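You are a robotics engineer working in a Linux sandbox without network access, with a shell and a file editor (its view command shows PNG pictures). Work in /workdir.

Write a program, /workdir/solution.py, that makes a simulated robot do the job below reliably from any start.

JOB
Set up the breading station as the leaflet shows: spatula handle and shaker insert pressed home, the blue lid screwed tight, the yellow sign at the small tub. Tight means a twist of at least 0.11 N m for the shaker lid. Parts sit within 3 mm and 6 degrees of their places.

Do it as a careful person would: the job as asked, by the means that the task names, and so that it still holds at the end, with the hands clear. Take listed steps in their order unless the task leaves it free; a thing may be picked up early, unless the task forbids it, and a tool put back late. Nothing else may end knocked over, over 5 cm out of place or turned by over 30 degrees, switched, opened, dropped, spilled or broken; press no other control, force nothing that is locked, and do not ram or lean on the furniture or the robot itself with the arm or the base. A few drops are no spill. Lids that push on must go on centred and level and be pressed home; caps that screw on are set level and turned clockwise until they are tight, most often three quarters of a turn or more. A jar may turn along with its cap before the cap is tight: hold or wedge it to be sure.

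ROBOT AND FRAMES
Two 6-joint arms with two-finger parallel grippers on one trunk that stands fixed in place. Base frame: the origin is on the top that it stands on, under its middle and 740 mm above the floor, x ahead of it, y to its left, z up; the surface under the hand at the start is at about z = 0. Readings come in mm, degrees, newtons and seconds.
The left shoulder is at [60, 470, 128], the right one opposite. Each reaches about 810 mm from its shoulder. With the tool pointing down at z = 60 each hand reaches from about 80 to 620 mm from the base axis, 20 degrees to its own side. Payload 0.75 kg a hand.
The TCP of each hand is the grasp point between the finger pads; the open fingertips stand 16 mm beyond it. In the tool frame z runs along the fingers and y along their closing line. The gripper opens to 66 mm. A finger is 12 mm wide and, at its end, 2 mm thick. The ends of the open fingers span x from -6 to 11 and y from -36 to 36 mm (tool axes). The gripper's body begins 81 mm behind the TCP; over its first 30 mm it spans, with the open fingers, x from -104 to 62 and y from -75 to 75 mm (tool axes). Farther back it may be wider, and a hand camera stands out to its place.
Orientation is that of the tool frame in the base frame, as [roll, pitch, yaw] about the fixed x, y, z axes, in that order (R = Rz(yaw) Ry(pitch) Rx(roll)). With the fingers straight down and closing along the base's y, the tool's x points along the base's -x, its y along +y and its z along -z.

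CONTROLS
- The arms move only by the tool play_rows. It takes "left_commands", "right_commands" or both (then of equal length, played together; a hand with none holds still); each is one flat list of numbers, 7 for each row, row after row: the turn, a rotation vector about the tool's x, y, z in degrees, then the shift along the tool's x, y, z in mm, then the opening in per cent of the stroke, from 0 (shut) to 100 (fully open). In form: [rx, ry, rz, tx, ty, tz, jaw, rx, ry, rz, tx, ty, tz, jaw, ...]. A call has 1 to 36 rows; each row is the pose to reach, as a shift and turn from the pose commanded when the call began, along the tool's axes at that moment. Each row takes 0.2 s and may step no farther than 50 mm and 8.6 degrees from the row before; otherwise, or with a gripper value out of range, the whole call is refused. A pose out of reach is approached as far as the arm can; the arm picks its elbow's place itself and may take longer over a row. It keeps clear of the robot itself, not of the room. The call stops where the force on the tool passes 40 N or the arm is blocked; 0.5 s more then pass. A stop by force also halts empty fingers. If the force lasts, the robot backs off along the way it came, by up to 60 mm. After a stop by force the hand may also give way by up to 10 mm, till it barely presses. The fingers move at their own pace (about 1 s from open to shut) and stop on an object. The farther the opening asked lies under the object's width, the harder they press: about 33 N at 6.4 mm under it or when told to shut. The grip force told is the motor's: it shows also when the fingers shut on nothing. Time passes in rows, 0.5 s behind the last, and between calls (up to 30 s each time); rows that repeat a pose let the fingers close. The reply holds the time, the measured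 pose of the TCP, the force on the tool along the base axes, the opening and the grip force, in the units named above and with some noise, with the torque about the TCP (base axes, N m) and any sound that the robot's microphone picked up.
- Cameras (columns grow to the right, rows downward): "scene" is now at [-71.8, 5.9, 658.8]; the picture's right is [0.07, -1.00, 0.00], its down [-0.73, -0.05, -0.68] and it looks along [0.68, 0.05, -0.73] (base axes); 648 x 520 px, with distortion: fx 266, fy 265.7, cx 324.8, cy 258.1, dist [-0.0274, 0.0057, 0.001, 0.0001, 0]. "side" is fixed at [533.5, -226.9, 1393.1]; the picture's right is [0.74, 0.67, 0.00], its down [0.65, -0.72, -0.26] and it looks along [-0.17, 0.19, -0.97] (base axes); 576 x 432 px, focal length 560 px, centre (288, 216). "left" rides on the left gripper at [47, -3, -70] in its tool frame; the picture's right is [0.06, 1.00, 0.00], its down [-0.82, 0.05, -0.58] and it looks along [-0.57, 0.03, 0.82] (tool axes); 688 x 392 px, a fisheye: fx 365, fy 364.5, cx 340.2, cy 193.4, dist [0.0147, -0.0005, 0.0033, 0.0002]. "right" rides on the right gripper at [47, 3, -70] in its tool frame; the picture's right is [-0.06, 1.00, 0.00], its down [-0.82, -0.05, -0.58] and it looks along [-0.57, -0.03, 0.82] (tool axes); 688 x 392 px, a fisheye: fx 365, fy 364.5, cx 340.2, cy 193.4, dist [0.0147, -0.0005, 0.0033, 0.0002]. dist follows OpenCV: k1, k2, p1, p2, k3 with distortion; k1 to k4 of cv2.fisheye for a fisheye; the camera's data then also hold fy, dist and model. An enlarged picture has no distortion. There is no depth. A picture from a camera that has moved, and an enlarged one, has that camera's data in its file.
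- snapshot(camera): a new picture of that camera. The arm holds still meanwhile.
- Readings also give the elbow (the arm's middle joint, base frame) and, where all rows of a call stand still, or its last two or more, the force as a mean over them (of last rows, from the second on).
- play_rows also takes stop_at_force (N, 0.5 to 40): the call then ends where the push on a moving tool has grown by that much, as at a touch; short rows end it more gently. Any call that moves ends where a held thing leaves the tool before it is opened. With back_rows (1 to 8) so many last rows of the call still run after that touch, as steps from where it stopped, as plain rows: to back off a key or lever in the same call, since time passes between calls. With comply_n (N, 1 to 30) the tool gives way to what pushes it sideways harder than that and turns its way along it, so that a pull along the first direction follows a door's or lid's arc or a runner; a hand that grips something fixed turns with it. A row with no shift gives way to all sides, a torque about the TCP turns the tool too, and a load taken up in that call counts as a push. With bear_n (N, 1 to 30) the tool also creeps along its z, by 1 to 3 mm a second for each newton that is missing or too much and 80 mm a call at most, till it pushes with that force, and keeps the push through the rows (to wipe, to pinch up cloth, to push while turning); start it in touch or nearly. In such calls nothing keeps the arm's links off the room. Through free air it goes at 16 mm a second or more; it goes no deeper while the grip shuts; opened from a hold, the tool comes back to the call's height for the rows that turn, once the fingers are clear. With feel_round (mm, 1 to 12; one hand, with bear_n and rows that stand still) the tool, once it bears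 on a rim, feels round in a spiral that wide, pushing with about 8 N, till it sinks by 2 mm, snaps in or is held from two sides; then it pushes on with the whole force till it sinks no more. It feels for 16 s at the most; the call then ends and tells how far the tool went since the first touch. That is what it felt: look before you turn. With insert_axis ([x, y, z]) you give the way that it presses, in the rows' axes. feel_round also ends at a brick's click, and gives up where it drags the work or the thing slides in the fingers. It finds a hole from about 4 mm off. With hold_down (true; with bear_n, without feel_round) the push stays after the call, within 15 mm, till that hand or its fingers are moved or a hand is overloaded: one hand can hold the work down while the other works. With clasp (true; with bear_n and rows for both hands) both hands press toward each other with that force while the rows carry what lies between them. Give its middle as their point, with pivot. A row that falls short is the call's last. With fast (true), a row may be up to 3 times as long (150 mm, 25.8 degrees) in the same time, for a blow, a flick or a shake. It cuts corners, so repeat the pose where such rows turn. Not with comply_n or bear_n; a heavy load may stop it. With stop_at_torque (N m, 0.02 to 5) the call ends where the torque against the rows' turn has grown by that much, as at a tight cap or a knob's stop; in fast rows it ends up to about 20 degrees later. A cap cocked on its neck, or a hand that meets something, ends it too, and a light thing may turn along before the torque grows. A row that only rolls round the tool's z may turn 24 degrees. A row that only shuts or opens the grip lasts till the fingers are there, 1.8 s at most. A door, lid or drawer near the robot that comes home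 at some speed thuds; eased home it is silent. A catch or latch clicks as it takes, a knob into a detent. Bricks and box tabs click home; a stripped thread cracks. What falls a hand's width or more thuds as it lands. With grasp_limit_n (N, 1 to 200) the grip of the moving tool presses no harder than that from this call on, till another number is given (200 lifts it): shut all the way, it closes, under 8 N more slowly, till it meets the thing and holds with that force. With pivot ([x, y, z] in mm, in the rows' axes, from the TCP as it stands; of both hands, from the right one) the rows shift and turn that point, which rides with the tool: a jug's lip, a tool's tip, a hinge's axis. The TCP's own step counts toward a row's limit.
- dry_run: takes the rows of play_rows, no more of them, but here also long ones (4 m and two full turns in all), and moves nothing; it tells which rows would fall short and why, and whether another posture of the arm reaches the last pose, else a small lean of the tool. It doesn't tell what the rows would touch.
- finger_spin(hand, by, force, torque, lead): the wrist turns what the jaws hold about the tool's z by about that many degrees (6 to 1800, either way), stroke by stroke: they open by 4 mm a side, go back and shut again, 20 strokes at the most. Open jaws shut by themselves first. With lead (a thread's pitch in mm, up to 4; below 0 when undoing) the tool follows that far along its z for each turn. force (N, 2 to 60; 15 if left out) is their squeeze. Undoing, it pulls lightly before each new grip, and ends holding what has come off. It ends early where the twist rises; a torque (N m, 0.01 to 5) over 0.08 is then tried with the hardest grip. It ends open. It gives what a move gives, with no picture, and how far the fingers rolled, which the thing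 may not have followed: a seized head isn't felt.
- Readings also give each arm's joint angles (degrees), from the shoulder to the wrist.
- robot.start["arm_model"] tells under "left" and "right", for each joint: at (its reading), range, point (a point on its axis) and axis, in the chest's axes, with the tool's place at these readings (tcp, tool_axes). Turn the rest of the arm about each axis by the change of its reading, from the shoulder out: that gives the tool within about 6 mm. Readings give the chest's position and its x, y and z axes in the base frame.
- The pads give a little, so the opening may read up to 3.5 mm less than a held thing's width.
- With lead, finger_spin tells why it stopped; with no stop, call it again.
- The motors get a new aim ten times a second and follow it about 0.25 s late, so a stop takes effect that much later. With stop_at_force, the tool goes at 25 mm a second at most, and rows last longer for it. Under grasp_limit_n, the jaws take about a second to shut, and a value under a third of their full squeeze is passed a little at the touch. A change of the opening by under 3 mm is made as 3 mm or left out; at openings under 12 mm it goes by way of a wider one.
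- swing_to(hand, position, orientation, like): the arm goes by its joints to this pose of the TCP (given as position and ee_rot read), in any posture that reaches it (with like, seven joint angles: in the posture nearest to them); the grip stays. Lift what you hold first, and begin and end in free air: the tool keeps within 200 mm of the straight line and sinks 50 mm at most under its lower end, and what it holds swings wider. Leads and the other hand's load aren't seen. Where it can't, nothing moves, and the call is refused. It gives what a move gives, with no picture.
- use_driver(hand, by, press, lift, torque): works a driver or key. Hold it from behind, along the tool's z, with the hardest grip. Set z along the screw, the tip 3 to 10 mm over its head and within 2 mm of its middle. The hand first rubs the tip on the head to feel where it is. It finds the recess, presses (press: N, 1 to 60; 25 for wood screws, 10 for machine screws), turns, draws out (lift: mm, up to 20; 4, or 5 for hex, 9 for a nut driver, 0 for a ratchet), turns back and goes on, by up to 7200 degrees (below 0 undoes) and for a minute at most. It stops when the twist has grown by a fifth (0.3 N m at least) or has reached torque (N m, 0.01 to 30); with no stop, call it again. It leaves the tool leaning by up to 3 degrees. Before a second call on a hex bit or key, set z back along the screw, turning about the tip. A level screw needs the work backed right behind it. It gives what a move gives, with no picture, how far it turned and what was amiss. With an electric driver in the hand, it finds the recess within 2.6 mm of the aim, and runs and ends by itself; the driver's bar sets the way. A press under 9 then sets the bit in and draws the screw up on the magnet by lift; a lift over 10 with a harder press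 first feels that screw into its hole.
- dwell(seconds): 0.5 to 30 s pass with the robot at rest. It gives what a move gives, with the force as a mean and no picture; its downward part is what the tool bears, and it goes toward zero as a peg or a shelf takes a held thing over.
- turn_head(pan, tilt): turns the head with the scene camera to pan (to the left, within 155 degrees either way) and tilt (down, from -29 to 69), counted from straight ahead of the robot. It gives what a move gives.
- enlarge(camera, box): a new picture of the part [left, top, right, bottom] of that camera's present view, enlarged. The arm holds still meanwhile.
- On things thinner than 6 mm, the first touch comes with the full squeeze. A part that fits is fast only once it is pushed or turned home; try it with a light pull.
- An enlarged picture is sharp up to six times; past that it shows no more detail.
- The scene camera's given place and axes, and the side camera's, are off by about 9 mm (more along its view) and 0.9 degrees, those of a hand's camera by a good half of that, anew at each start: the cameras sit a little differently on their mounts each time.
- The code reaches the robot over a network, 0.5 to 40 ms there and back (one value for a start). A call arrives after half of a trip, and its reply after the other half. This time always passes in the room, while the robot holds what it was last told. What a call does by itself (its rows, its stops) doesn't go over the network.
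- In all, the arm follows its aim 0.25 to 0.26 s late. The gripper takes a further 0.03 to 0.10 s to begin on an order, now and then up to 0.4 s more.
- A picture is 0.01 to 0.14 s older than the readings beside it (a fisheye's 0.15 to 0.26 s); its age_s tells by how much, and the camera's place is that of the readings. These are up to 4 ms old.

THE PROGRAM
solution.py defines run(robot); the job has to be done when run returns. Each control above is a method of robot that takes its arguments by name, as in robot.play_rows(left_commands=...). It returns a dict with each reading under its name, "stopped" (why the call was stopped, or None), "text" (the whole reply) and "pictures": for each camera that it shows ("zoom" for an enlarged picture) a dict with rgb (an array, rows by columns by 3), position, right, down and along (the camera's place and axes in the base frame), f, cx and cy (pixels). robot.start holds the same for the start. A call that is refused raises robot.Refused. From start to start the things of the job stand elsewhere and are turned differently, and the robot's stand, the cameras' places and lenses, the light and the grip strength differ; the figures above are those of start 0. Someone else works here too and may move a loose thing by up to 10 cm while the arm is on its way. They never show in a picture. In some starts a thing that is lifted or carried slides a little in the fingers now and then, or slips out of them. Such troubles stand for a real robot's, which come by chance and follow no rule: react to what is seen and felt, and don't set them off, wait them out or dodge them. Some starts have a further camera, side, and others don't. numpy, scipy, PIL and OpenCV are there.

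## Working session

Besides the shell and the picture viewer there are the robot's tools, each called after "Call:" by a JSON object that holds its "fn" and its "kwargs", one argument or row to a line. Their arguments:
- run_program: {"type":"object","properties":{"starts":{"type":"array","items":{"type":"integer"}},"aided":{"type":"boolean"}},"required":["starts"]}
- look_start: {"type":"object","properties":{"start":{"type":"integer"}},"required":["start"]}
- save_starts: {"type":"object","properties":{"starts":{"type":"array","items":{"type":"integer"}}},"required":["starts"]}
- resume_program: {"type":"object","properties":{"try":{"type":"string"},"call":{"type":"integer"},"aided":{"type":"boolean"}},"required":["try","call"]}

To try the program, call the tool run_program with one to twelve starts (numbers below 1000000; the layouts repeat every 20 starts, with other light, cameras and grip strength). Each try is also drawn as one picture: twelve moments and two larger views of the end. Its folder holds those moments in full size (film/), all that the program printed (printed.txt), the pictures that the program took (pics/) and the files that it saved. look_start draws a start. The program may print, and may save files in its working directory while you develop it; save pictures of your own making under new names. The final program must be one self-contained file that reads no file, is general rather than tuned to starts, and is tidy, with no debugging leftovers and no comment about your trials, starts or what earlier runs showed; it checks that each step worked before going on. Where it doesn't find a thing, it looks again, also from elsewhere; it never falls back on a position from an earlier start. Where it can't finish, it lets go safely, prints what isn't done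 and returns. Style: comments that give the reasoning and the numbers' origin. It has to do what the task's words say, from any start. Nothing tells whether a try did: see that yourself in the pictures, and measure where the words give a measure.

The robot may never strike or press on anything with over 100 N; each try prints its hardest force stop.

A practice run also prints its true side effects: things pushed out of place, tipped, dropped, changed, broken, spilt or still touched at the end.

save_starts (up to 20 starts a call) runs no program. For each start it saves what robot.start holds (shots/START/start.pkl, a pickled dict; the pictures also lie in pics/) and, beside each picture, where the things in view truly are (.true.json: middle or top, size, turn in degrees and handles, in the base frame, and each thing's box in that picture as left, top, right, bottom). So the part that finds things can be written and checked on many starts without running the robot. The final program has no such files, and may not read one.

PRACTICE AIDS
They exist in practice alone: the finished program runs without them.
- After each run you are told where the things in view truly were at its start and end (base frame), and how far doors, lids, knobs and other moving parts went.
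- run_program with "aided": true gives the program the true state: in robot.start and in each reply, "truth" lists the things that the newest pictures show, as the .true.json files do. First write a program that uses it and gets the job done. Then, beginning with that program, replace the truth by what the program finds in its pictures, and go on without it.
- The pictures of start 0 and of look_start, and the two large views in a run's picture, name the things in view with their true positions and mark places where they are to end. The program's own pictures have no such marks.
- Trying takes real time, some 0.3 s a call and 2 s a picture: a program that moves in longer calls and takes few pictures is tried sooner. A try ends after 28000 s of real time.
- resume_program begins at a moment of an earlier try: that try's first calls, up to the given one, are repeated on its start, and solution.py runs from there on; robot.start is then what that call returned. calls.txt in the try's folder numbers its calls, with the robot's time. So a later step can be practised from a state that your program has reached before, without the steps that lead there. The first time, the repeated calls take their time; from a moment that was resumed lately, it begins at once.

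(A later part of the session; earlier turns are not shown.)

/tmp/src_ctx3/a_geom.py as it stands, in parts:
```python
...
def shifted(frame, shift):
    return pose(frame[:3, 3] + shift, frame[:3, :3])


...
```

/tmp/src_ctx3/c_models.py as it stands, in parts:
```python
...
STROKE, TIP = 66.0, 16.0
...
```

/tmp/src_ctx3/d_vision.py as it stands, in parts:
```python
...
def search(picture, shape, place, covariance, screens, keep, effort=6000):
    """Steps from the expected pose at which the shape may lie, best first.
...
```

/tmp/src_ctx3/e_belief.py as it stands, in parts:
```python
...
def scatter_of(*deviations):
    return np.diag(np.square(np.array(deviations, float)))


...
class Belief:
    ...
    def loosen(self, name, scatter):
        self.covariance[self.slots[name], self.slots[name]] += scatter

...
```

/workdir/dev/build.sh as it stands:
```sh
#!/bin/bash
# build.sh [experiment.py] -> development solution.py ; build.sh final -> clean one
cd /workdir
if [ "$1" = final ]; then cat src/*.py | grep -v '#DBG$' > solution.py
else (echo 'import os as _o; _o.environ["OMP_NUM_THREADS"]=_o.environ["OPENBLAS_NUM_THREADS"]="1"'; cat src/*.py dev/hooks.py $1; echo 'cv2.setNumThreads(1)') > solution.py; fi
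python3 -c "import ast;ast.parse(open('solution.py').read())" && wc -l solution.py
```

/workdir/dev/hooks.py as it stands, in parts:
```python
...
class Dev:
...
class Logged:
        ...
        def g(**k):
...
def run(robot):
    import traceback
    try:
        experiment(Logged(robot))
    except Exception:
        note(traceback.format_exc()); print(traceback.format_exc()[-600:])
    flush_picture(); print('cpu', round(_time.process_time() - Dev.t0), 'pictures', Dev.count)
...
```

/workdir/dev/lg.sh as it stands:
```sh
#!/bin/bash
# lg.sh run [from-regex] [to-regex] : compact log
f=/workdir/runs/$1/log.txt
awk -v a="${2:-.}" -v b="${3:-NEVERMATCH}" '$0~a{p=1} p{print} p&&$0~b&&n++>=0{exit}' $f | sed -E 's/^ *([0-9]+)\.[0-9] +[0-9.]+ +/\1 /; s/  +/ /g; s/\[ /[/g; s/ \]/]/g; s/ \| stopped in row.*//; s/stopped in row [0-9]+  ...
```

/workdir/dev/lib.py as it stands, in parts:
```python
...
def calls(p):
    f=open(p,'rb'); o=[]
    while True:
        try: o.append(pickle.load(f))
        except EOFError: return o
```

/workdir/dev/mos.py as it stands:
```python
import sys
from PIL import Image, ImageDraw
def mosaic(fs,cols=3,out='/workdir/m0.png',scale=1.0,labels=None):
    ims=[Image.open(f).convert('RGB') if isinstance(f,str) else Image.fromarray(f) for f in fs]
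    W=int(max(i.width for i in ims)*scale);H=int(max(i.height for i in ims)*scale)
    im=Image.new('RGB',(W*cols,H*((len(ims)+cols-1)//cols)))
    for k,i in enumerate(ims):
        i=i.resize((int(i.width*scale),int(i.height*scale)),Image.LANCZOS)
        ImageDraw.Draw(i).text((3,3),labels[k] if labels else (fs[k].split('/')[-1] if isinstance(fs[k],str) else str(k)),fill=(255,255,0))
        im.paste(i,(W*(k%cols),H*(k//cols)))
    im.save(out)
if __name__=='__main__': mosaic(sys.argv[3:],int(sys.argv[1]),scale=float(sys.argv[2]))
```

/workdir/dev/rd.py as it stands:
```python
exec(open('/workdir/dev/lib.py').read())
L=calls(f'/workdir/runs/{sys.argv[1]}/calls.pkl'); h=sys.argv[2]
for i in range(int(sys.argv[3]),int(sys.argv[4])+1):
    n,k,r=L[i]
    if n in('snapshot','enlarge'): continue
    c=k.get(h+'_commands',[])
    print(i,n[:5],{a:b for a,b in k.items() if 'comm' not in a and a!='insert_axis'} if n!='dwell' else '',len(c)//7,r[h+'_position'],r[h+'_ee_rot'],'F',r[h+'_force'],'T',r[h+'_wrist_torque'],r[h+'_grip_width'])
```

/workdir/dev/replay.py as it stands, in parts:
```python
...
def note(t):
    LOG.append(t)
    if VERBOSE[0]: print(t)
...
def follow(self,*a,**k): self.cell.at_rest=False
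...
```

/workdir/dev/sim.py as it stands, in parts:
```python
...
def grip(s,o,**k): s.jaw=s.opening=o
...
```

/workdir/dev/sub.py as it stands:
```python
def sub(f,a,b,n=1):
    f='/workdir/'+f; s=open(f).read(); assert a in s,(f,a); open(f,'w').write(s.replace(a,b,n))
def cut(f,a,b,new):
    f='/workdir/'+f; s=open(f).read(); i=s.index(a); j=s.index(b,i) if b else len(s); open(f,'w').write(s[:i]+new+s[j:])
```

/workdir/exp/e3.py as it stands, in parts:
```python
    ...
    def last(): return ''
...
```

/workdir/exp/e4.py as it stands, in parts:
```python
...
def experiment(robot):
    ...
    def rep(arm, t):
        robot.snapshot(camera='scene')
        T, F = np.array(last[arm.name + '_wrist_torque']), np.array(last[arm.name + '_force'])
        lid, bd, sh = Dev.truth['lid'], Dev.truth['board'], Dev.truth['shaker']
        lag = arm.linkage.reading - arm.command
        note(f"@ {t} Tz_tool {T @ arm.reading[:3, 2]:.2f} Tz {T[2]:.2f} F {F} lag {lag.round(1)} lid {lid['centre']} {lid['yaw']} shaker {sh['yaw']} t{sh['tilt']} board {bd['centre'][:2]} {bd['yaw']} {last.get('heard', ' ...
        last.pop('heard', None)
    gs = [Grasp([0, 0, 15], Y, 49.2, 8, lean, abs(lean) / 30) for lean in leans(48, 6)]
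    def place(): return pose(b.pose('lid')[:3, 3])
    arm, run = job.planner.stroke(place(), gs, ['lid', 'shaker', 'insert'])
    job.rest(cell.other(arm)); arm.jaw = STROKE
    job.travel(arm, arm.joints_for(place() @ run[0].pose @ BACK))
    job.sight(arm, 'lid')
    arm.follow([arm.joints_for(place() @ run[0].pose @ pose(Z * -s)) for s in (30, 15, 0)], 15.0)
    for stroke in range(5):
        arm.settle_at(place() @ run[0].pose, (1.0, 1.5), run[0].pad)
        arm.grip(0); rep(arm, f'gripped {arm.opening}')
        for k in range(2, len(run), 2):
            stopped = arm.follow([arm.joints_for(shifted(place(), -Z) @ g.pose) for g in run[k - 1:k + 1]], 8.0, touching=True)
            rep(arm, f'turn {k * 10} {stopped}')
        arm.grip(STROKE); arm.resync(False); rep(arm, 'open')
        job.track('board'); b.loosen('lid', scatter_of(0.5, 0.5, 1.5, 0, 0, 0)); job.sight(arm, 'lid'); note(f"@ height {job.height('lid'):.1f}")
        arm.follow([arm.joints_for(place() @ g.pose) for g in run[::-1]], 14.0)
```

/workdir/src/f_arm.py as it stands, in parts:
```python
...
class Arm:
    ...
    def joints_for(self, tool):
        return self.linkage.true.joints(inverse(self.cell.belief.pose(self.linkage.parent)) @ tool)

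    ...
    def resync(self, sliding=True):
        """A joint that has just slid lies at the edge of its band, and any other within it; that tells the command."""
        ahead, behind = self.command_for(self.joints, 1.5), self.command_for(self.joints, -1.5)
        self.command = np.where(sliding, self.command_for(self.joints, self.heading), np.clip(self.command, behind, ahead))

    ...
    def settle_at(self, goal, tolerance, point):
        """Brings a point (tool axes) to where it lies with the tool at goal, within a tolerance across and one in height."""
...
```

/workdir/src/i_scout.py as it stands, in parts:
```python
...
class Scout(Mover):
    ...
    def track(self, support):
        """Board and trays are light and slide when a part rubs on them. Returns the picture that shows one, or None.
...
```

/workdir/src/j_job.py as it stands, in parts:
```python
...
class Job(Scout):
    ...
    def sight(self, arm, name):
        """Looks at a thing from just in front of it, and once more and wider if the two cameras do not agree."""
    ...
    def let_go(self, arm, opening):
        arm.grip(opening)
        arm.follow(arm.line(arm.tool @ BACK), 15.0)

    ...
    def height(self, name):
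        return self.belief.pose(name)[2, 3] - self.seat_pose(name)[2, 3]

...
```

```bash
cd /workdir && python3 - <<'E'
import sys; sys.path.insert(0,'dev')
from sub import *
cut('exp/e4.py',"    for stroke in range(5):",None,'''    high = 0
    for stroke in range(7):
        arm.settle_at(place() @ run[0].pose, (1.0, 1.5), run[0].pad)
        arm.grip(0); rep(arm, f'gripped {arm.opening}')
        for k in range(2, len(run), 2):
            stopped = arm.follow([arm.joints_for(shifted(place(), -Z) @ g.pose) for g in run[k - 1:k + 1]], 8.0, touching=True, stop_at_torque=0.25)
            rep(arm, f'turn {k * 10} {stopped}')
            high += Dev.truth['lid']['centre'][2] < 98.5 and abs(Dev.truth['lid']['yaw'] - last.get('yaw', 1e3)) < 6
            last['yaw'] = Dev.truth['lid']['yaw']
            if high >= 2: break
        arm.grip(STROKE); arm.resync(False); rep(arm, 'open')
        job.track('board'); b.loosen('lid', scatter_of(0.5, 0.5, 1.5, 0, 0, 0)); job.sight(arm, 'lid'); note(f"@ height {job.height('lid'):.1f}")
        if high >= 2: break
        arm.follow([arm.joints_for(place() @ g.pose) for g in run[::-1]], 14.0)
    job.let_go(arm, STROKE)
''')
E
dev/build.sh exp/e4.py
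```

```text
2199 solution.py
```

Call:
{"fn": "resume_program", "kwargs": {
  "try": "015_start20",
  "call": 279,
  "aided": true
}}

```text
start 20: the program ran to its end; ended at 538 s after 123 calls; force stops 0; side effects: none; picture: runs/017_start20/film.png
truly, at the start (base frame, mm): breading board middle [373.0, 67.0, 27.0], turned -90.0 degrees; small breading tub middle [270.0, 415.0, 26.0], turned -77.0 degrees; mayo sign middle [287.0, 296.0, 25.0], turned -77.0 degrees; large breading tub middle [433.0, 443.0, 29.0], turned -77.0 degrees; crumbs sign middle [365.0, 314.0, 25.0], turned -77.0 degrees; crumb sifter middle [439.0, -215.0, 33.0], turned -76.0 degrees; spatula head middle [364.0, -344.0, 42.0], turned -76.0 degrees; herb shaker middle [317.0, -225.0, 50.0], turned -76.0 degrees; spatula handle middle [484.0, -322.0, 89.0], turned -76.0 degrees; shaker insert middle [238.0, -251.0, 10.0], turned -76.0 degrees; shaker lid middle [269.0, -346.0, 17.0], turned -76.0 degrees; utensil tray middle [368.0, -279.0, 22.0], turned -76.0 degrees; breading station leaflet middle [623.0, 67.0, 133.0], turned -90.0 degrees; tub tray middle [367.0, 392.0, 7.0], turned -77.0 degrees
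truly, at the end (base frame, mm): breading board middle [372.0, 67.0, 27.0], turned -91.0 degrees; small breading tub middle [270.0, 415.0, 26.0], turned -77.0 degrees; mayo sign middle [287.0, 296.0, 25.0], turned -77.0 degrees; large breading tub middle [433.0, 443.0, 29.0], turned -77.0 degrees; crumbs sign middle [365.0, 314.0, 25.0], turned -77.0 degrees; crumb sifter middle [438.0, -215.0, 33.0], turned -76.0 degrees; spatula head middle [456.0, 149.0, 50.0], turned -91.0 degrees; herb shaker middle [453.0, -9.0, 58.0], turned -90.0 degrees; spatula handle middle [452.0, 149.0, 152.0], turned -93.0 degrees; shaker insert middle [453.0, -9.0, 101.0], turned -166.0 degrees; shaker lid middle [453.0, -9.0, 97.0], turned -23.0 degrees; breading station leaflet middle [623.0, 67.0, 133.0], turned -90.0 degrees; utensil tray middle [367.0, -279.0, 22.0], turned -76.0 degrees; tub tray middle [367.0, 392.0, 7.0], turned -77.0 degrees
cpu 12 pictures 127
```

```bash
cd /workdir; grep "@" runs/017_start20/log.txt | sed -E 's/  +/ /g; s/lag \[[^]]*\]//; s/stopped in row//; s/; the commanded pose is now the measured one//' | cut -c13-240
```

```text
 gripped 47.8 Tz_tool 0.05 Tz -0.11 F [-9.5 -8.4 -0.1]  lid [456.0, -7.0, 103.0] 158.0 shaker -90.0 t0 board [374.0, 67.0] -90.0 
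 turn 20 None Tz_tool -0.08 Tz 0.23 F [16.1 11.4 0.1]  lid [457.0, -6.0, 103.0] 138.0 shaker -90.0 t1 board [374.0, 67.0] -90.0 
 turn 40 None Tz_tool -0.04 Tz 0.18 F [11.7 10.2 0.7]  lid [457.0, -5.0, 103.0] 118.0 shaker -90.0 t1 board [374.0, 67.0] -90.0 
 turn 60 None Tz_tool -0.11 Tz 0.15 F [10. 11.5 0.5]  lid [458.0, -5.0, 103.0] 98.0 shaker -91.0 t1 board [374.0, 67.0] -90.0 
 turn 80 None Tz_tool -0.09 Tz 0.17 F [ -8.9 -13.8 -2.1]  lid [458.0, -6.0, 103.0] 78.0 shaker -91.0 t1 board [374.0, 67.0] -90.0 
 turn 100 None Tz_tool -0.09 Tz 0.16 F [ -7.6 -14.7 -2.5]  lid [458.0, -6.0, 103.0] 58.0 shaker -91.0 t1 board [374.0, 67.0] -90.0 
 turn 120 None Tz_tool -0.12 Tz 0.19 F [ -9.2 -18.1 -3.3]  lid [458.0, -7.0, 103.0] 38.0 shaker -91.0 t1 board [374.0, 67.0] -90.0 
 open Tz_tool -0.08 Tz 0.03 F [ -4.6 -10.3 -0.6]  lid [457.0, -7.0, 102.0] 40.0 shaker -90.0 t0 board [374.0, 67.0] -90.0 
 height 5.9
 gripped 47.8 Tz_tool -0.13 Tz 0.03 F [-17.4 -12.5 0.7]  lid [458.0, -7.0, 102.0] 40.0 shaker -90.0 t0 board [374.0, 67.0] -90.0 
 turn 20 None Tz_tool -0.10 Tz 0.19 F [14.3 11.5 -0.3]  lid [457.0, -7.0, 102.0] 19.0 shaker -91.0 t0 board [374.0, 67.0] -90.0 
 turn 40 None Tz_tool -0.13 Tz 0.16 F [13. 10.7 0.3]  lid [457.0, -7.0, 101.0] -1.0 shaker -91.0 t0 board [374.0, 67.0] -90.0 
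 turn 60 None Tz_tool -0.14 Tz 0.14 F [11. 9.8 0.1]  lid [457.0, -7.0, 101.0] -20.0 shaker -91.0 t0 board [374.0, 67.0] -90.0 
 turn 80 None Tz_tool -0.13 Tz 0.14 F [ -6.3 -11.4 -0.7]  lid [457.0, -8.0, 101.0] -41.0 shaker -91.0 t0 board [374.0, 67.0] -90.0 
 turn 100 None Tz_tool -0.09 Tz 0.14 F [ -6.9 -13.8 0. ]  lid [457.0, -8.0, 101.0] -61.0 shaker -91.0 t1 board [374.0, 67.0] -90.0 
 turn 120 None Tz_tool -0.11 Tz 0.18 F [ -8.3 -17.2 0.8]  lid [457.0, -8.0, 101.0] -80.0 shaker -91.0 t0 board [374.0, 67.0] -90.0 
 open Tz_tool -0.11 Tz 0.12 F [ -6.1 -12. -0.7]  lid [457.0, -7.0, 100.0] -81.0 shaker -91.0 t0 board [374.0, 67.0] -90.0 
 height 5.0
 gripped 47.4 Tz_tool -0.09 Tz -0.15 F [-8.9 -5.2 -0.1]  lid [457.0, -8.0, 100.0] -80.0 shaker -90.0 t0 board [374.0, 67.0] -90.0 
 turn 20 None Tz_tool -0.10 Tz 0.22 F [11.7 9.8 2.5]  lid [457.0, -7.0, 100.0] -101.0 shaker -91.0 t0 board [374.0, 67.0] -90.0 
 turn 40 None Tz_tool -0.10 Tz 0.17 F [10.3 8.1 2.2]  lid [458.0, -7.0, 100.0] -121.0 shaker -91.0 t0 board [374.0, 67.0] -90.0 
 turn 60 None Tz_tool -0.11 Tz 0.11 F [8.9 8.8 1.5]  lid [458.0, -7.0, 100.0] -141.0 shaker -91.0 t0 board [374.0, 67.0] -90.0 
 turn 80 None Tz_tool -0.16 Tz 0.19 F [ -8.9 -12.9 0.7]  lid [458.0, -7.0, 100.0] -161.0 shaker -91.0 t0 board [374.0, 67.0] -90.0 
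 turn 100 None Tz_tool -0.17 Tz 0.15 F [ -7. -13.3 0.4]  lid [458.0, -7.0, 99.0] 179.0 shaker -90.0 t0 board [374.0, 67.0] -90.0 
 turn 120 None Tz_tool -0.18 Tz 0.16 F [ -8.1 -16.7 0.1]  lid [458.0, -7.0, 99.0] 159.0 shaker -90.0 t1 board [374.0, 67.0] -90.0 
 open Tz_tool -0.07 Tz 0.10 F [ -9.1 -17.7 -2.5]  lid [458.0, -7.0, 99.0] 159.0 shaker -90.0 t0 board [374.0, 67.0] -90.0 
 height 3.9
 gripped 47.8 Tz_tool -0.09 Tz 0.18 F [0.5 0.1 2.1]  lid [459.0, -6.0, 99.0] 159.0 shaker -90.0 t1 board [374.0, 67.0] -90.0 
 turn 20 None Tz_tool -0.09 Tz 0.22 F [14.1 10.2 1.6]  lid [458.0, -7.0, 99.0] 139.0 shaker -91.0 t1 board [374.0, 67.0] -90.0 
 turn 40 None Tz_tool -0.11 Tz 0.18 F [12.6 10.4 0.8]  lid [459.0, -6.0, 99.0] 118.0 shaker -90.0 t1 board [374.0, 67.0] -90.0 
 turn 60 None Tz_tool -0.07 Tz 0.11 F [ 8.8 7.5 -1.7]  lid [459.0, -7.0, 99.0] 98.0 shaker -91.0 t1 board [374.0, 67.0] -90.0 
 turn 80 None Tz_tool -0.17 Tz 0.19 F [ -8.4 -12.6 -0.1]  lid [459.0, -7.0, 99.0] 79.0 shaker -91.0 t1 board [374.0, 67.0] -90.0 
 turn 100 None Tz_tool -0.17 Tz 0.21 F [ -8.2 -13.5 0.1]  lid [459.0, -8.0, 99.0] 58.0 shaker -91.0 t2 board [374.0, 67.0] -90.0 
 turn 120 None Tz_tool -0.16 Tz 0.19 F [ -8.6 -16.4 0.3]  lid [459.0, -8.0, 99.0] 38.0 shaker -91.0 t2 board [374.0, 67.0] -90.0 
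 open Tz_tool -0.10 Tz 0.17 F [ -8.2 -17.4 -1.8]  lid [457.0, -7.0, 98.0] 39.0 shaker -91.0 t0 board [374.0, 67.0] -90.0 
@ height 2.6
@ gripped 47.8 Tz_tool 0.05 Tz -0.11 F [-8.6 -6.5 -0.1]  lid [456.0, -7.0, 98.0] 39.0 shaker -90.0 t0 board [374.0, 67.0] -90.0 
@ turn 20 None Tz_tool -0.07 Tz 0.14 F [14.8 10.9 -0.6]  lid [457.0, -7.0, 98.0] 19.0 shaker -91.0 t0 board [374.0, 67.0] -90.0 
@ turn 40 None Tz_tool -0.14 Tz 0.23 F [13.4 11.4 0.2]  lid [457.0, -7.0, 97.0] -1.0 shaker -92.0 t0 board [374.0, 67.0] -90.0 
@ turn 60 None Tz_tool -0.24 Tz 0.30 F [11.2 10.1 0.3]  lid [457.0, -7.0, 97.0] -21.0 shaker -92.0 t0 board [374.0, 67.0] -90.0 
@ turn 80  4 (right hand): the torque grew by the amount asked Tz_tool 0.18 Tz -0.31 F [3.4 7.5 3.4]  lid [458.0, -6.0, 97.0] -22.0 shaker -90.0 t0 board [374.0, 67.0] -90.0 
@ turn 100  5 (right hand): the torque grew by the amount asked Tz_tool -0.02 Tz -0.09 F [4.8 6. 1.3]  lid [456.0, -8.0, 102.0] -24.0 shaker -92.0 t0 board [373.0, 66.0] -91.0 
@ turn 120  3 (right hand): the torque grew by the amount asked Tz_tool 0.09 Tz -0.14 F [6. 9.4 0.7]  lid [453.0, -8.0, 98.0] -23.0 shaker -91.0 t1 board [372.0, 67.0] -91.0 
@ open Tz_tool 0.02 Tz 0.04 F [ 2.5 3.6 -2.2]  lid [453.0, -9.0, 97.0] -23.0 shaker -90.0 t0 board [372.0, 67.0] -91.0 
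@ height 1.2
```

```bash
cd /workdir && tail -32 runs/017_start20/log.txt | sed -E 's/  +/ /g' | cut -c1-250; python3 dev/rd.py 017_start20 right 104 123
```

```text
 525.8 10.5 #106 play_rows r 6 {'stop_at_torque': 0.25} F[13.4, 11.4, 0.2] T[-0.09, 0.1, 0.23] w47.8 
 525.8 10.5 lag [ 0.9 0.7 1.5 0.2 -0.1 0.4]
 525.8 10.5 @ turn 40 None Tz_tool -0.14 Tz 0.23 F [13.4 11.4 0.2] lag [-0.4 2.1 -0.3 0.5 0.6 -1. ] lid [457.0, -7.0, 97.0] -1.0 shaker -92.0 t0 board [374.0, 67.0] -90.0 
 527.6 10.6 #108 play_rows r 6 {'stop_at_torque': 0.25} F[11.2, 10.1, 0.3] T[-0.22, 0.16, 0.3] w47.8 
 527.6 10.6 lag [ 1.2 0.4 1.7 0.2 -0.2 0.6]
 527.6 10.6 @ turn 60 None Tz_tool -0.24 Tz 0.30 F [11.2 10.1 0.3] lag [-0.4 1.9 -0. 1. 0.3 -1.6] lid [457.0, -7.0, 97.0] -21.0 shaker -92.0 t0 board [374.0, 67.0] -90.0 
 528.9 10.7 #110 play_rows r 6 {'stop_at_torque': 0.25} F[3.4, 7.5, 3.4] T[-0.33, 0.17, -0.31] w47.8 stopped in row 4 (right hand): the torque grew by the amount asked; the commanded pose is now the measured one stopped in row 4 (right hand): the tor
 528.9 10.7 lag [ 2.2 0.6 1.6 -0.1 -0.3 14.5]
 528.9 10.7 @ turn 80 stopped in row 4 (right hand): the torque grew by the amount asked; the commanded pose is now the measured one Tz_tool 0.18 Tz -0.31 F [3.4 7.5 3.4] lag [0. 0. 0. 0. 0. 0.] lid [458.0, -6.0, 97.0] -22.0 shaker -90.0 t0 board [37
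 530.9 10.8 #112 play_rows r 11 {'stop_at_torque': 0.25} F[4.8, 6.0, 1.3] T[-0.29, 0.13, -0.09] w47.4 stopped in row 5 (right hand): the torque grew by the amount asked; the commanded pose is now the measured one stopped in row 5 (right hand): the to
 530.9 10.8 lag [ 1.9 -0.8 6.8 -0.5 0.6 24.6]
 530.9 10.8 @ turn 100 stopped in row 5 (right hand): the torque grew by the amount asked; the commanded pose is now the measured one Tz_tool -0.02 Tz -0.09 F [4.8 6. 1.3] lag [0. 0. 0. 0. 0. 0.] lid [456.0, -8.0, 102.0] -24.0 shaker -92.0 t0 board [
 532.0 10.9 #114 play_rows r 14 {'stop_at_torque': 0.25} F[6.0, 9.4, 0.7] T[-0.1, 0.06, -0.14] w47.1 stopped in row 3 (right hand): the torque grew by the amount asked; the commanded pose is now the measured one stopped in row 3 (right hand): the tor
 532.0 10.9 lag [-0.1 -0.8 3.6 -0.9 1.2 43. ]
 532.0 10.9 @ turn 120 stopped in row 3 (right hand): the torque grew by the amount asked; the commanded pose is now the measured one Tz_tool 0.09 Tz -0.14 F [6. 9.4 0.7] lag [0. 0. 0. 0. 0. 0.] lid [453.0, -8.0, 98.0] -23.0 shaker -91.0 t1 board [37
 533.2 10.9 #116 play_rows r 2 F[2.5, 3.6, -2.2] T[0.14, -0.05, 0.04] w66.0 
 533.2 10.9 @ open Tz_tool 0.02 Tz 0.04 F [ 2.5 3.6 -2.2] lag [-0.1 0.1 0.1 0.1 0.1 -0.1] lid [453.0, -9.0, 97.0] -23.0 shaker -90.0 t0 board [372.0, 67.0] -91.0 
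 534.2 11.0 picture 125 scene f 1171
 534.2 11.4 board: q 0.82 n 260 sur 0 step [-2. -0.3 -0. ] [ 0. -0. -1.2]
 534.2 11.4 tracked board [-2. -0.3 -1.2]
 534.2 11.5 picture 126 scene f 1585
 534.2 11.6 lid: q 0.99 n 21 sur 2 step [-1.7 0. -1.2] [-0. -0. -0.]
 534.2 11.7 right: not in view
 534.2 11.7 picture 127 right f 365
 534.2 12.0 lid: q 0.78 n 260 sur 0 step [-0.3 -0.3 -1. ] [ 0. -0.1 0.2]
 534.2 12.2 shaker: q 0.55 n 46 sur 1 step [0.1 0. 0.9] [ 0.1 -0. -0.1]
 534.2 12.2 insert: not in view
 534.2 12.2 STATE lid vs shaker sd [0.48 0.65 0.63 0.37 0.38 2.1 ]; truth-est [-1.6 -0.5 -0.2] yaw -0 tilt 0/0 age 0
 534.2 12.2 @ height 1.2
 536.5 12.2 #122 play_rows r 2 F[1.4, 2.9, -1.4] T[0.13, 0.0, 0.03] w66.0 
 537.8 12.2 #123 play_rows r 4 F[9.5, 11.8, 0.5] T[0.14, -0.04, 0.0] w66.0 
 537.8 12.2 lag [ 2.7 -0.2 17.6 1.6 -0.9 -0.1]
104 play_ {'stop_at_torque': 0.25} 6 [458.3, -7.4, 113.6] [179.3, 37.6, -91.7] F [14.8, 10.9, -0.6] T [0.07, 0.07, 0.14] 47.8
106 play_ {'stop_at_torque': 0.25} 6 [457.5, -7.9, 113.4] [178.6, 37.7, -112.1] F [13.4, 11.4, 0.2] T [-0.09, 0.1, 0.23] 47.8
108 play_ {'stop_at_torque': 0.25} 6 [455.7, -7.4, 112.8] [177.8, 37.5, -132.0] F [11.2, 10.1, 0.3] T [-0.22, 0.16, 0.3] 47.8
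110 play_ {'stop_at_torque': 0.25} 6 [455.6, -6.4, 112.2] [177.9, 37.2, -137.9] F [3.4, 7.5, 3.4] T [-0.33, 0.17, -0.31] 47.8
112 play_ {'stop_at_torque': 0.25} 11 [454.1, -6.6, 116.5] [177.6, 35.9, -147.7] F [4.8, 6.0, 1.3] T [-0.29, 0.13, -0.09] 47.4
114 play_ {'stop_at_torque': 0.25} 14 [451.9, -5.8, 113.0] [178.2, 35.3, -148.9] F [6.0, 9.4, 0.7] T [-0.1, 0.06, -0.14] 47.1
116 play_ {} 2 [451.9, -6.0, 112.7] [178.1, 35.3, -148.9] F [2.5, 3.6, -2.2] T [0.14, -0.05, 0.04] 66.0
118 dwell  0 [452.0, -6.1, 112.8] [178.1, 35.3, -148.9] F [2.7, 3.2, -1.9] T [0.15, -0.09, 0.05] 66.0
122 play_ {} 2 [452.0, -6.2, 113.1] [178.1, 35.3, -148.9] F [1.4, 2.9, -1.4] T [0.13, 0.0, 0.03] 66.0
123 play_ {} 4 [432.7, -19.5, 168.0] [177.0, 36.9, -149.5] F [9.5, 11.8, 0.5] T [0.14, -0.04, 0.0] 66.0
```

```bash
cd /workdir && for r in runs/01[2345]_*; do grep -A3 -E "stopped in row|out of reach" $r/log.txt | grep -E "stopped in row|out of reach|lag" | sed -E 's/  +/ /g' | cut -c1-330 | sed "s|^|$r |" | head -8; done; python3 - <<'E'
exec(open('/workdir/dev/lib.py').read())
L=calls('/workdir/runs/015_start33/calls.pkl')
for i,(n,k,r) in enumerate(L):
    if 'out of reach' in r['text']:
        print(i,[l for l in r['text'].split('\n') if 'out of reach' in l]); print([ (a,b) for a,b in r.items() if 'reach' in a], r['left_position'],r['left_ee_rot'],r['left_joint angles'],r['left_elbow']); 
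E
```

```text
runs/012_start0  129.2 29.1 #79 play_rows l 5 {'bear_n': 5, 'insert_axis': [-0.71, -0.03, 0.7], 'feel_round': 3} F[-0.4, -0.5, -1.1] T[0.13, -0.09, 0.12] w10.6 stopped in row 5 (left hand): it sank and bears again, or is held from two sides; the commanded pose is now the measured one the left tool went since the first touch: [-3.1, -0.1, -18.6]
runs/012_start0  228.2 48.4 #163 play_rows l 5 {'bear_n': 5, 'insert_axis': [-0.9, -0.09, 0.42], 'feel_round': 3} F[-1.2, 0.3, 1.6] T[0.23, -0.04, 0.12] w4.8 stopped in row 5 (left hand): it sank and bears again, or is held from two sides; the commanded pose is now the measured one the left tool went since the first touch: [0.5, 0.9, -14.5] | s
runs/012_start0  302.1 62.4 #211 play_rows r 5 {'bear_n': 5, 'insert_axis': [-0.69, -0.03, 0.72], 'feel_round': 3} F[2.8, 3.5, -3.3] T[-0.06, -0.14, -0.07] w49.2 stopped in row 5 (right hand): it sank and bears again, or is held from two sides; the commanded pose is now the measured one the right tool went since the first touch: [-2.4, -6.5, -1
runs/012_start17  166.6 29.7 #98 play_rows r 5 F[-1.9, -3.1, -1.3] T[0.14, -0.07, 0.02] w0.0 stopped in row 3 (right hand): the held thing left the tool; the commanded pose is now the measured one stopped in row 3 (right hand): the held thing left the tool; the commanded pose is now the measured one
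runs/012_start17  166.6 29.7 TROUBLE the right arm was stopped on its way: stopped in row 3 (right hand): the held thing left the tool; the commanded pose is now the measured one
runs/012_start9  109.1 24.4 #73 play_rows r 5 {'bear_n': 5, 'insert_axis': [0.85, -0.1, 0.51], 'feel_round': 3} F[-3.8, -2.9, -1.0] T[0.23, -0.21, -0.01] w10.9 stopped in row 5 (right hand): it sank and bears again, or is held from two sides; the commanded pose is now the measured one the right tool went since the first touch: [2.4, -0.8, -20.9
runs/012_start9  217.1 41.5 #143 play_rows r 5 {'bear_n': 5, 'insert_axis': [-0.9, 0.02, 0.44], 'feel_round': 3} F[-2.8, -2.9, -0.4] T[-0.02, -0.07, -0.11] w5.1 stopped in row 5 (right hand): it sank and bears again, or is held from two sides; the commanded pose is now the measured one the right tool went since the first touch: [-6.9, 2.7, -18.
runs/014_start9  276.5 35.4 #132 play_rows r 5 {'bear_n': 12, 'insert_axis': [0.87, -0.01, 0.49], 'feel_round': 2} F[-4.7, -3.2, 0.1] T[0.1, -0.16, -0.13] w10.9 stopped in row 5 (right hand): it sank and bears again, or is held from two sides; the commanded pose is now the measured one the right tool went since the first touch: [0.6, 1.4, -23.4
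runs/014_start9  348.4 53.7 #197 play_rows r 5 {'bear_n': 12, 'insert_axis': [0.89, -0.0, 0.46], 'feel_round': 2} F[1.7, 1.9, 0.9] T[-0.24, -0.04, -0.08] w10.9 stopped in row 5 (right hand): it sank and bears again, or is held from two sides; the commanded pose is now the measured one the right tool went since the first touch: [0.5, 1.2, -33.8]
runs/015_start32  254.4 57.1 #197 play_rows r 5 {'bear_n': 12, 'insert_axis': [-0.63, -0.02, 0.78], 'feel_round': 2.5} F[-2.5, -3.6, 0.1] T[-0.07, -0.12, -0.08] w49.2 stopped in row 5 (right hand): it sank and bears again, or is held from two sides; the commanded pose is now the measured one the right tool went since the first touch: [-0.4, 0.0,
runs/015_start33  674.4 160.7 #475 play_rows l 19 F[-3.7, 14.9, -2.0] T[-0.06, -0.09, 0.0] w49.0 left hand out of reach, approached as far as the arm can: row 16 (row 16: the arm would meet the robot's body; short by 10.0 mm and 1.0 degrees)
runs/015_start33  674.4 160.7 lag [27.1 20.9 39.7 -1.6 -1.3 1.7]
runs/015_start33  674.4 160.7 TROUBLE the left arm was stopped on its way: left hand out of reach, approached as far as the arm can
runs/015_start33  677.1 161.7 #479 play_rows l 8 F[-3.0, 13.6, -2.3] T[-0.11, -0.08, -0.01] w49.0 left hand out of reach, approached as far as the arm can: row 1 (row 1: the arm would meet the robot's body; short by 25.0 mm and 2.0 degrees)
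runs/015_start33  677.1 161.7 lag [27.2 20.5 39.9 -1.6 -1.3 1.7]
runs/015_start33  677.1 161.7 TROUBLE the left arm was stopped on its way: left hand out of reach, approached as far as the arm can
runs/015_start33  679.9 162.8 #483 play_rows l 8 F[-3.0, 12.2, -2.3] T[-0.12, -0.1, -0.05] w49.0 left hand out of reach, approached as far as the arm can: row 1 (row 1: the arm would meet the robot's body; short by 23.0 mm and 1.0 degrees)
runs/015_start33  679.9 162.8 lag [27.4 19.9 40.2 -1.7 -1.3 1.7]
runs/015_start37  113.7 24.2 #82 play_rows r 5 {'bear_n': 12, 'insert_axis': [-0.64, 0.01, 0.77], 'feel_round': 2.5} F[-0.4, -0.5, 1.0] T[0.03, 0.09, 0.09] w10.8 stopped in row 5 (right hand): it sank and bears again, or is held from two sides; the commanded pose is now the measured one the right tool went since the first touch: [0.0, 0.2, -21.7
runs/015_start37  819.4 176.3 #528 play_rows l 5 {'bear_n': 12, 'insert_axis': [0.2, 0.04, 0.98], 'feel_round': 2.5} F[-0.3, 2.5, 3.4] T[0.02, 0.04, -0.02] w48.8 stopped in row 5 (left hand): it sank and bears again, or is held from two sides; the commanded pose is now the measured one the left tool went since the first touch: [-0.7, 0.7, -10.9]
475 ["left hand out of reach, approached as far as the arm can: row 16 (row 16: the arm would meet the robot's body; short by 10.0 mm and 1.0 degrees)"]
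[('left hand out of reach, approached as far as the arm can', "row 16 (row 16: the arm would meet the robot's body; short by 10.0 mm and 1.0 degrees)")] [289.3, -44.0, 128.4] [175.5, -33.1, 4.8] [76.7, 36.0, 0.0, 61.7, -33.2, 74.5, -92.9] [110.9, 251.1, 336.1]
479 ["left hand out of reach, approached as far as the arm can: row 1 (row 1: the arm would meet the robot's body; short by 25.0 mm and 2.0 degrees)"]
[('left hand out of reach, approached as far as the arm can', "row 1 (row 1: the arm would meet the robot's body; short by 25.0 mm and 2.0 degrees)")] [289.4, -44.4, 128.6] [175.5, -33.1, 4.8] [76.7, 36.1, 0.0, 61.6, -33.2, 74.5, -92.9] [112.0, 251.0, 336.0]
483 ["left hand out of reach, approached as far as the arm can: row 1 (row 1: the arm would meet the robot's body; short by 23.0 mm and 1.0 degrees)"]
[('left hand out of reach, approached as far as the arm can', "row 1 (row 1: the arm would meet the robot's body; short by 23.0 mm and 1.0 degrees)")] [289.5, -44.9, 128.9] [175.4, -33.1, 4.9] [76.7, 36.1, 0.0, 61.5, -33.2, 74.5, -92.9] [112.0, 250.8, 334.9]
```

```bash
cd /workdir && for a in "015_start32 #197" "015_start37 #82" "015_start37 #528"; do set -- $a; grep -A14 -E "$2 play" runs/$1/log.txt | grep -E "#|lag|off" | sed -E 's/  +/ /g; s/stopped in row.*measured one//; s/.insert_axis.: \[[^]]*\],? ?//' | cut -c1-170; echo; done; python3 dev/rd.py 015_start37 left 527 533; python3 dev/rd.py 015_start37 right 81 87
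```

```text
 254.4 57.1 #197 play_rows r 5 {'bear_n': 12, 'feel_round': 2.5} F[-2.5, -3.6, 0.1] T[-0.07, -0.12, -0.08] w49.2 
 256.0 57.2 #198 play_rows r 5 {'bear_n': 1, 'comply_n': 1.5} F[1.2, 0.8, 6.1] T[-0.43, 0.12, -0.1] w49.2 
 256.0 57.2 off shaker: [ 1.5 2.5 0.2 2.1 -0.3 0. ]
 257.5 57.2 #199 play_rows r 5 {'bear_n': 1, 'comply_n': 1.5} F[0.1, -0.6, 4.7] T[-0.37, 0.09, -0.04] w49.2 
 257.5 57.2 off shaker: [ 1.5 2.6 0.2 2.2 -0.3 -0. ]
 259.1 57.2 #200 play_rows r 2 F[-2.9, -2.7, -0.5] T[0.1, -0.1, 0.01] w57.3 
 260.5 57.2 #201 play_rows r 4 F[12.5, 11.9, -0.7] T[-0.03, -0.09, -0.12] w57.3 
 260.5 57.2 lag [ 2. 0.9 7.7 0.6 -1.4 0.1]

 113.7 24.2 #82 play_rows r 5 {'bear_n': 12, 'feel_round': 2.5} F[-0.4, -0.5, 1.0] T[0.03, 0.09, 0.09] w10.8 
 115.2 24.2 #83 play_rows r 5 {'bear_n': 1, 'comply_n': 1.5} F[0.5, 3.3, 5.6] T[-0.35, 0.26, -0.02] w10.8 
 115.2 24.2 off spatula head: [ 2.1 1.2 -0. 0.2 -1.5 -0.2]
 116.7 24.2 #84 play_rows r 5 {'bear_n': 1, 'comply_n': 1.5} F[0.0, 2.0, 4.4] T[-0.28, 0.26, -0.06] w10.8 
 116.7 24.2 off spatula head: [ 2.3 1.3 -0. 0.3 -1.6 -0.2]
 117.8 24.2 #85 play_rows r 2 F[0.2, -0.6, 2.0] T[-0.02, 0.06, 0.06] w18.7 
 119.2 24.3 #86 play_rows r 4 F[7.4, 14.0, -0.3] T[0.07, -0.06, 0.06] w18.7 
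 119.2 24.3 lag [ 2.1 1.4 8.4 1. -0.7 0.2]

 819.4 176.3 #528 play_rows l 5 {'bear_n': 12, 'feel_round': 2.5} F[-0.3, 2.5, 3.4] T[0.02, 0.04, -0.02] w48.8 
 821.0 176.3 #529 play_rows l 5 {'bear_n': 1, 'comply_n': 1.5} F[-1.6, 2.0, 5.1] T[0.25, 0.2, -0.03] w48.8 
 821.0 176.3 off orange sign: [ 1. -1.4 -1.4 -0.8 -0.9 0.1]
 822.5 176.4 #530 play_rows l 5 {'bear_n': 1, 'comply_n': 1.5} F[-1.2, 0.7, 5.1] T[0.27, 0.18, -0.07] w48.8 
 822.5 176.4 off orange sign: [ 1. -1.4 -1.4 -0.8 -0.9 0.1]
 823.6 176.4 #531 play_rows l 2 F[-2.0, 0.5, 2.1] T[0.15, 0.04, 0.01] w57.9 
 825.0 176.4 #532 play_rows l 4 F[0.4, -1.0, -5.4] T[-0.12, -0.05, -0.08] w57.9 
 825.0 176.4 lag [ 1.6 -3.4 4.1 -1. -0.9 0.2]

527 play_ {} 1 [260.1, 162.2, 62.9] [-179.0, 11.7, 93.1] F [2.0, -0.4, 13.0] T [0.25, 0.33, -0.09] 48.8
528 play_ {'bear_n': 12, 'feel_round': 2.5} 5 [259.7, 163.1, 51.5] [-179.6, 11.8, 93.3] F [-0.3, 2.5, 3.4] T [0.02, 0.04, -0.02] 48.8
529 play_ {'bear_n': 1, 'comply_n': 1.5} 5 [259.8, 163.0, 51.6] [-179.6, 11.8, 93.3] F [-1.6, 2.0, 5.1] T [0.25, 0.2, -0.03] 48.8
530 play_ {'bear_n': 1, 'comply_n': 1.5} 5 [259.8, 163.0, 51.6] [-179.6, 11.8, 93.3] F [-1.2, 0.7, 5.1] T [0.27, 0.18, -0.07] 48.8
531 play_ {} 2 [260.0, 162.7, 51.6] [-179.6, 11.9, 93.3] F [-2.0, 0.5, 2.1] T [0.15, 0.04, 0.01] 57.9
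532 play_ {} 4 [259.7, 167.1, 100.3] [179.7, 13.0, 93.0] F [0.4, -1.0, -5.4] T [-0.12, -0.05, -0.08] 57.9
533 dwell  0 [260.2, 167.3, 101.4] [179.8, 13.1, 93.1] F [0.8, -2.3, -4.6] T [0.02, -0.09, 0.0] 57.9
81 play_ {} 2 [415.0, -6.8, 108.3] [-179.4, -39.4, 0.2] F [-0.8, 0.8, 7.9] T [-0.29, 0.3, 0.0] 10.8
82 play_ {'bear_n': 12, 'feel_round': 2.5} 5 [414.7, -6.0, 86.3] [-179.1, -40.6, 0.3] F [-0.4, -0.5, 1.0] T [0.03, 0.09, 0.09] 10.8
83 play_ {'bear_n': 1, 'comply_n': 1.5} 5 [414.7, -6.0, 86.3] [-179.0, -40.6, 0.1] F [0.5, 3.3, 5.6] T [-0.35, 0.26, -0.02] 10.8
84 play_ {'bear_n': 1, 'comply_n': 1.5} 5 [414.7, -6.0, 86.3] [-178.9, -40.7, 0.1] F [0.0, 2.0, 4.4] T [-0.28, 0.26, -0.06] 10.8
85 play_ {} 2 [415.1, -5.6, 86.5] [-178.8, -40.8, 0.0] F [0.2, -0.6, 2.0] T [-0.02, 0.06, 0.06] 18.7
86 play_ {} 4 [389.0, -4.9, 130.4] [-177.4, -41.5, -0.8] F [7.4, 14.0, -0.3] T [0.07, -0.06, 0.06] 18.7
87 dwell  0 [388.9, -5.2, 130.3] [-177.5, -41.5, -0.8] F [6.9, 13.6, -1.3] T [0.08, -0.1, 0.11] 18.7
```

```bash
cd /workdir && python3 - <<'E'
exec(open('/workdir/dev/lib.py').read())
import re
for s in (20,21,23,29,32,33,37,39):
    L=calls(f'/workdir/runs/015_start{s}/calls.pkl'); log=open(f'/workdir/runs/015_start{s}/log.txt').read().split('\n')
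    out=[]
    for i,(n,k,r) in enumerate(L[:-2]):
        if k.get('comply_n') and not L[i+1][1].get('comply_n'):
            h='left' if 'left_commands' in k else 'right'; r1=L[i+1][2]; r0=[x[2] for x in L[:i] if h+'_position' in x[2]][-1]
            if r1.get(h+'_grip_width',0)>r[h+'_grip_width']+3:
                j=[a for a,l in enumerate(log) if f'#{i+2} play' in l]
                lag=re.findall(r'-?\d+\.\d*',log[j[0]+1].split('lag')[1])[2] if j and 'lag' in log[j[0]+1] else '?'
                prev=L[i-1][1]; 
                out.append(f"{i}{'B' if 'bear_n' in prev else ''}:e{r[h+'_position'][2]-r0[h+'_position'][2]:.1f}/F{r[h+'_force'][2]:.0f}/d{r1[h+'_position'][2]-r[h+'_position'][2]:.1f}/l{lag}")
    print(s,' '.join(out))
E
```

```text
20 88B:e0.0/F6/d-2.7/l-22.7 144B:e0.5/F8/d-18.8/l-36.6 184:e0.0/F4/d-0.3/l4.1 227B:e-0.4/F11/d0.0/l-14.8 272:e0.1/F7/d-2.5/l3.2 304:e-0.2/F5/d-0.2/l0.2 335:e-0.5/F7/d-2.1/l-2.6 377:e0.1/F3/d0.0/l-8.2
21 104:e0.0/F6/d-3.6/l-3.5 178B:e0.5/F5/d-5.8/l-10.8 218:e0.0/F4/d-0.1/l0. 269B:e-0.5/F11/d0.1/l-21.1 312:e0.1/F4/d0.0/l3.7
23 88:e0.0/F4/d-0.2/l2.9 142B:e0.3/F4/d-4.7/l-5.5 182:e-0.1/F5/d-4.5/l-3.9 232B:e-0.8/F9/d-4.0/l-6. 279:e0.0/F5/d-9.7/l-11.3 310:e-0.1/F4/d0.2/l0.9 340:e-0.1/F3/d0.1/l0.8 384:e-0.1/F5/d-8.3/l-8.8 421:e-0.3/F6/d0.0/l-0.6 459:e0.0/F6/d0.1/l2.4
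29 87B:e0.0/F4/d-10.5/l-22.6 128B:e-0.1/F10/d1.1/l-12.5 168:e0.0/F8/d-2.2/l6.7 208B:e0.3/F9/d-4.9/l-7.8 258:e0.1/F7/d-1.8/l-3.3 289:e-1.1/F5/d-0.2/l-1.5 320:e-0.4/F4/d-0.4/l1.1 355:e0.1/F7/d-1.4/l5. 398:e0.1/F2/d-1.0/l-2.8 438:e0.0/F4/d-1.2/l3.9 489:e0.0/F5/d-3.7/l-1.4 528:e0.0/F4/d-1.5/l0.3
32 98:e0.0/F4/d-0.2/l3.2 159B:e0.2/F5/d-4.0/l-7.6 199B:e0.0/F5/d-0.2/l7.7 248B:e-0.5/F13/d-17.0/l-17.6 296:e-0.1/F7/d0.0/l-11.4
33 82:e0.0/F5/d0.0/l-2.6 128B:e0.5/F9/d-19.2/l-31.5 166:e0.0/F7/d-1.2/l4.4 225B:e-0.2/F10/d-7.7/l-9.2 269:e-0.1/F6/d-8.1/l-8.8 302:e0.0/F4/d-1.9/l-1.9 331:e-0.6/F5/d-0.3/l-1.1 371:e-0.1/F5/d-5.0/l-3.9 412:e-0.1/F5/d-3.4/l-3.5 451:e-0.1/F6/d0.1/l-3.3
37 84B:e0.0/F4/d0.2/l8.4 130B:e-0.1/F5/d0.1/l-13.8 183:e0.1/F5/d-3.2/l5.4 228B:e0.0/F11/d-0.1/l-6.6 274:e0.0/F5/d-0.3/l-4.5 308:e-0.1/F4/d-0.6/l3. 358:e-0.1/F4/d-1.2/l-1.6 404:e0.0/F7/d0.0/l-12.4 440:e-0.2/F4/d-0.9/l2.4 489:e0.1/F4/d-0.2/l2.9 530B:e0.0/F5/d0.0/l4.1
39 101:e0.1/F6/d-2.1/l3.8 159:e0.0/F5/d-4.5/l2.4 220:e0.1/F4/d-0.7/l-1.6 280:e0.0/F4/d-7.0/l-3.2 333:e0.0/F2/d-1.0/l4.3 376B:e-0.7/F12/d-8.9/l-10.4 420:e0.1/F4/d-10.4/l-12.2 453:e0.1/F5/d-1.2/l3.2 491:e-0.2/F2/d-0.6/l4.5 542B:e0.0/F4/d-4.6/l2. 583:e-0.4/F4/d-3.7/l-4.2 628:e0.0/F8/d-4.7/l-5.6 670:e0.1/F2/d-0.6/l1.5 719:e0.0/F3/d-1.7/l-0.5
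```

```bash
cd /workdir && W=200 dev/lg.sh 015_start21 "before spatula handle" "gripped" | head -60; python3 - <<'E'
import re,glob,numpy as np
v=[]
for f in glob.glob('/workdir/runs/015_*/log.txt'):
    L=open(f).read().split('\n'); prev=''
    for i,l in enumerate(L):
        m=re.search(r'#\d+ play_rows (\w) (\d+) ',l)
        if m and int(m.group(2))>=5 and 'lag' in L[i+1] and not any('comply' in x for x in L[i-4:i]):
            a=np.array(re.findall(r'-?\d+\.\d*',L[i+1].split('lag')[1]),float); v.append((np.linalg.norm(a[:3]),f[-10:-8],l.split()[2],a[:3]))
n=np.array([x[0] for x in v]); print(len(n),np.percentile(n,[50,90,97,99]).round(1)); print([x[1:] for x in sorted(v,key=lambda x:-x[0])[:22]])
E
```

```text
137 === CHECKPOINT before spatula handle call 111
137 picture 46 scene f 892
137 utensil tray: q 0.77 n 260 sur 0 step [1. 0.1 -0.1] [0. -0.1 -0.]
137 tracked utensil tray [1. 0.1 -0.]
137 sifter: q 0.86 n 260 sur 2 step [-1.4 1.9 -0.1] [-0. 0. 0.1]
137 shaker: q 0.75 n 260 sur 0 step [-0.3 0.6 -0.1] [-0.1 -0.1 -0.1]
137 lid: q 0.95 n 111 sur 0 step [-0.1 0.3 -0.1] [0. 0. 0.2]
137 insert: q 0.78 n 141 sur 0 step [-0.3 0.3 0.] [-0. -0. 0.1]
137 spatula handle: not in view
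137 picture 47 scene f 1062
137 tub tray: q 0.74 n 260 sur 1 step [0.2 -0.3 0.8] [0.2 0.2 0.1]
137 tracked tub tray [0.2 -0.3 0.]
137 large tub: q 0.68 n 260 sur 0 step [-0.2 0.2 0.] [-0. -0. 0.]
137 small tub: q 0.54 n 260 sur 0 step [0.1 0.4 -0.1] [-0. 0. -0.2]
137 yellow sign: q 0.91 n 78 sur 0 step [-0.2 -0.1 -0.] [-0.1 0.1 -0.]
137 orange sign: q 0.87 n 75 sur 0 step [-0.1 -0.2 -0.] [-0.1 0.1 -0.1]
137 picture 48 scene f 1150
137 board: q 0.82 n 260 sur 0 step [0. 0. -0.1] [-0. 0. -0.1]
137 tracked board [0. 0. -0.1]
137 plan spatula handle: 98 picks 65 places, direct 4.7
137 plan spatula handle: handover 4.3 after 114
137 route left via 0 margin 15; ends 19 40
147 #115 l 16 F[3.8, 3.1, 3.7] T[0.05, -0.17, 0.06] w18.7 
147 lag [0.7 0.9 -0.2 0.1 -0.2 -0.2]
147 route right via 3 margin 15; ends 40 30
150 #116 r 12 F[5.0, 0.5, 20.3] T[-0.13, 0.35, -0.06] w27.5 
150 lag [4.8 -0.9 12.6 0.7 -1.6 -0.5]
151 picture 49 scene f 1484
151 spatula handle: q 0.88 n 180 sur 36 step [-0.2 0.3 -0.] [1.1 -2.3 1.3]
151 right: q 0.48 n 160 sur 6 step [-0.2 1.1 -0.8] [0.6 -0.5 0.3]
151 picture 50 right f 365
151 spatula handle: q 0.71 n 135 sur 1 step [0.9 -0.6 -0.7] [0.1 -0.1 -0.5]
151 utensil tray: q 0.71 n 127 sur 2 step [0.3 0.1 -1.3] [0.2 0.1 0.2]
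151 sifter: q 0.79 n 260 sur 5 step [-1.5 1.4 0.7] [0.1 0.1 0.1]
151 STATE spatula handle vs right sd [0.89 0.61 0.54 0.36 0.29 1.15]; truth-est [-0.1 0.2 0.5] yaw -3 tilt 1/1 age 0
154 #120 r 6 F[1.1, 0.7, 3.8] T[-0.12, 0.1, -0.04] w27.5 
154 lag [-6.4 -0.7 -13.2 -0.6 1.9 0.2]
155 #121 r 2 F[1.5, 0.0, 3.4] T[-0.1, 0.11, -0.07] w27.5 
156 #122 r 4 F[1.3, 0.5, -4.8] T[0.1, -0.11, 0.06] w27.5 
156 lag [-3.6 -0.1 -12.3 -0.8 1.7 0.2]
156 TROUBLE the right hand met something on its way to the spatula handle
156 === CHECKPOINT trouble spatula handle 0 call 122
157 picture 51 scene f 892
157 utensil tray: q 0.81 n 260 sur 4 step [3.2 -1.3 -1.4] [-0.3 0.4 -0.4]
157 tracked utensil tray [3.2 -1.3 -0.4]
157 sifter: q 0.86 n 260 sur 4 step [-3.2 1.5 -0.1] [-0. 0. 0.3]
157 shaker: q 0.74 n 260 sur 1 step [-1. 0.1 -0.1] [-0.1 -0. 0.]
157 lid: q 0.95 n 111 sur 0 step [-0.3 -0.1 -0.1] [0. 0. 0.2]
157 insert: q 0.77 n 141 sur 0 step [-0.5 -0.3 0.] [-0. -0. 0.]
157 spatula handle: q 0.50 n 100 sur 3 step [-0.5 -0.7 0.] [0.3 -0.1 0.]
157 picture 52 scene f 1062
157 tub tray: q 0.77 n 260 sur 1 step [0.1 -0.2 0.8] [0.1 0.2 0.1]
157 tracked tub tray [0.1 -0.3 0.1]
157 large tub: q 0.68 n 260 sur 0 step [-0. 0.1 0.] [-0. 0. -0.1]
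157 small tub: q 0.53 n 260 sur 0 step [-0.1 0.2 -0.1] [0. -0. 0.]
157 yellow sign: q 0.91 n 78 sur 0 step [-0.1 0.1 -0.] [-0.1 0.1 -0.1]
157 orange sign: q 0.86 n 75 sur 0 step [-0. 0.1 -0.] [-0.1 0.1 -0.1]
157 picture 53 scene f 1151
157 board: q 0.84 n 260 sur 0 step [0. -0.1 -0.1] [-0. 0. 0.]
157 tracked board [0. -0.1 0.]
647 [2.1 4.1 5.7 7.9]
[('33', '#483', array([27.4, 19.9, 40.2])), ('33', '#479', array([27.2, 20.5, 39.9])), ('33', '#475', array([27.1, 20.9, 39.7])), ('21', '#120', array([ -6.4,  -0.7, -13.2])), ('21', '#116', array([ 4.8, -0.9, 12.6])), ('23', '#113', array([-8.5,  0.5, -4. ])), ('39', '#698', array([-6.5,  2. ,  4.3])), ('39', '#172', array([ 1.3, -4.2, -6.3])), ('33', '#343', array([ 4. ,  6.4, -1.4])), ('29', '#100', array([-1.3, -7.5,  0.5])), ('39', '#346', array([ 4.3,  5.5, -2.5])), ('39', '#506', array([-5. , -3.7,  2.5])), ('33', '#422', array([-1. , -3.8,  5.4])), ('21', '#155', array([ 3.3, -4.6, -3. ])), ('23', '#70', array([2.6, 0.8, 5.8])), ('33', '#58', array([3.9, 2.8, 3.8])), ('39', '#114', array([2.1, 0.5, 5.5])), ('23', '#100', array([-3.5, -1.5, -4.5])), ('39', '#729', array([ 3.6, -0.5, -4.5])), ('39', '#245', array([-1. ,  5.6,  0.3])), ('39', '#308', array([ 5. ,  1.1, -2.4])), ('20', '#100', array([-2.9,  4.5, -1.5]))]
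```

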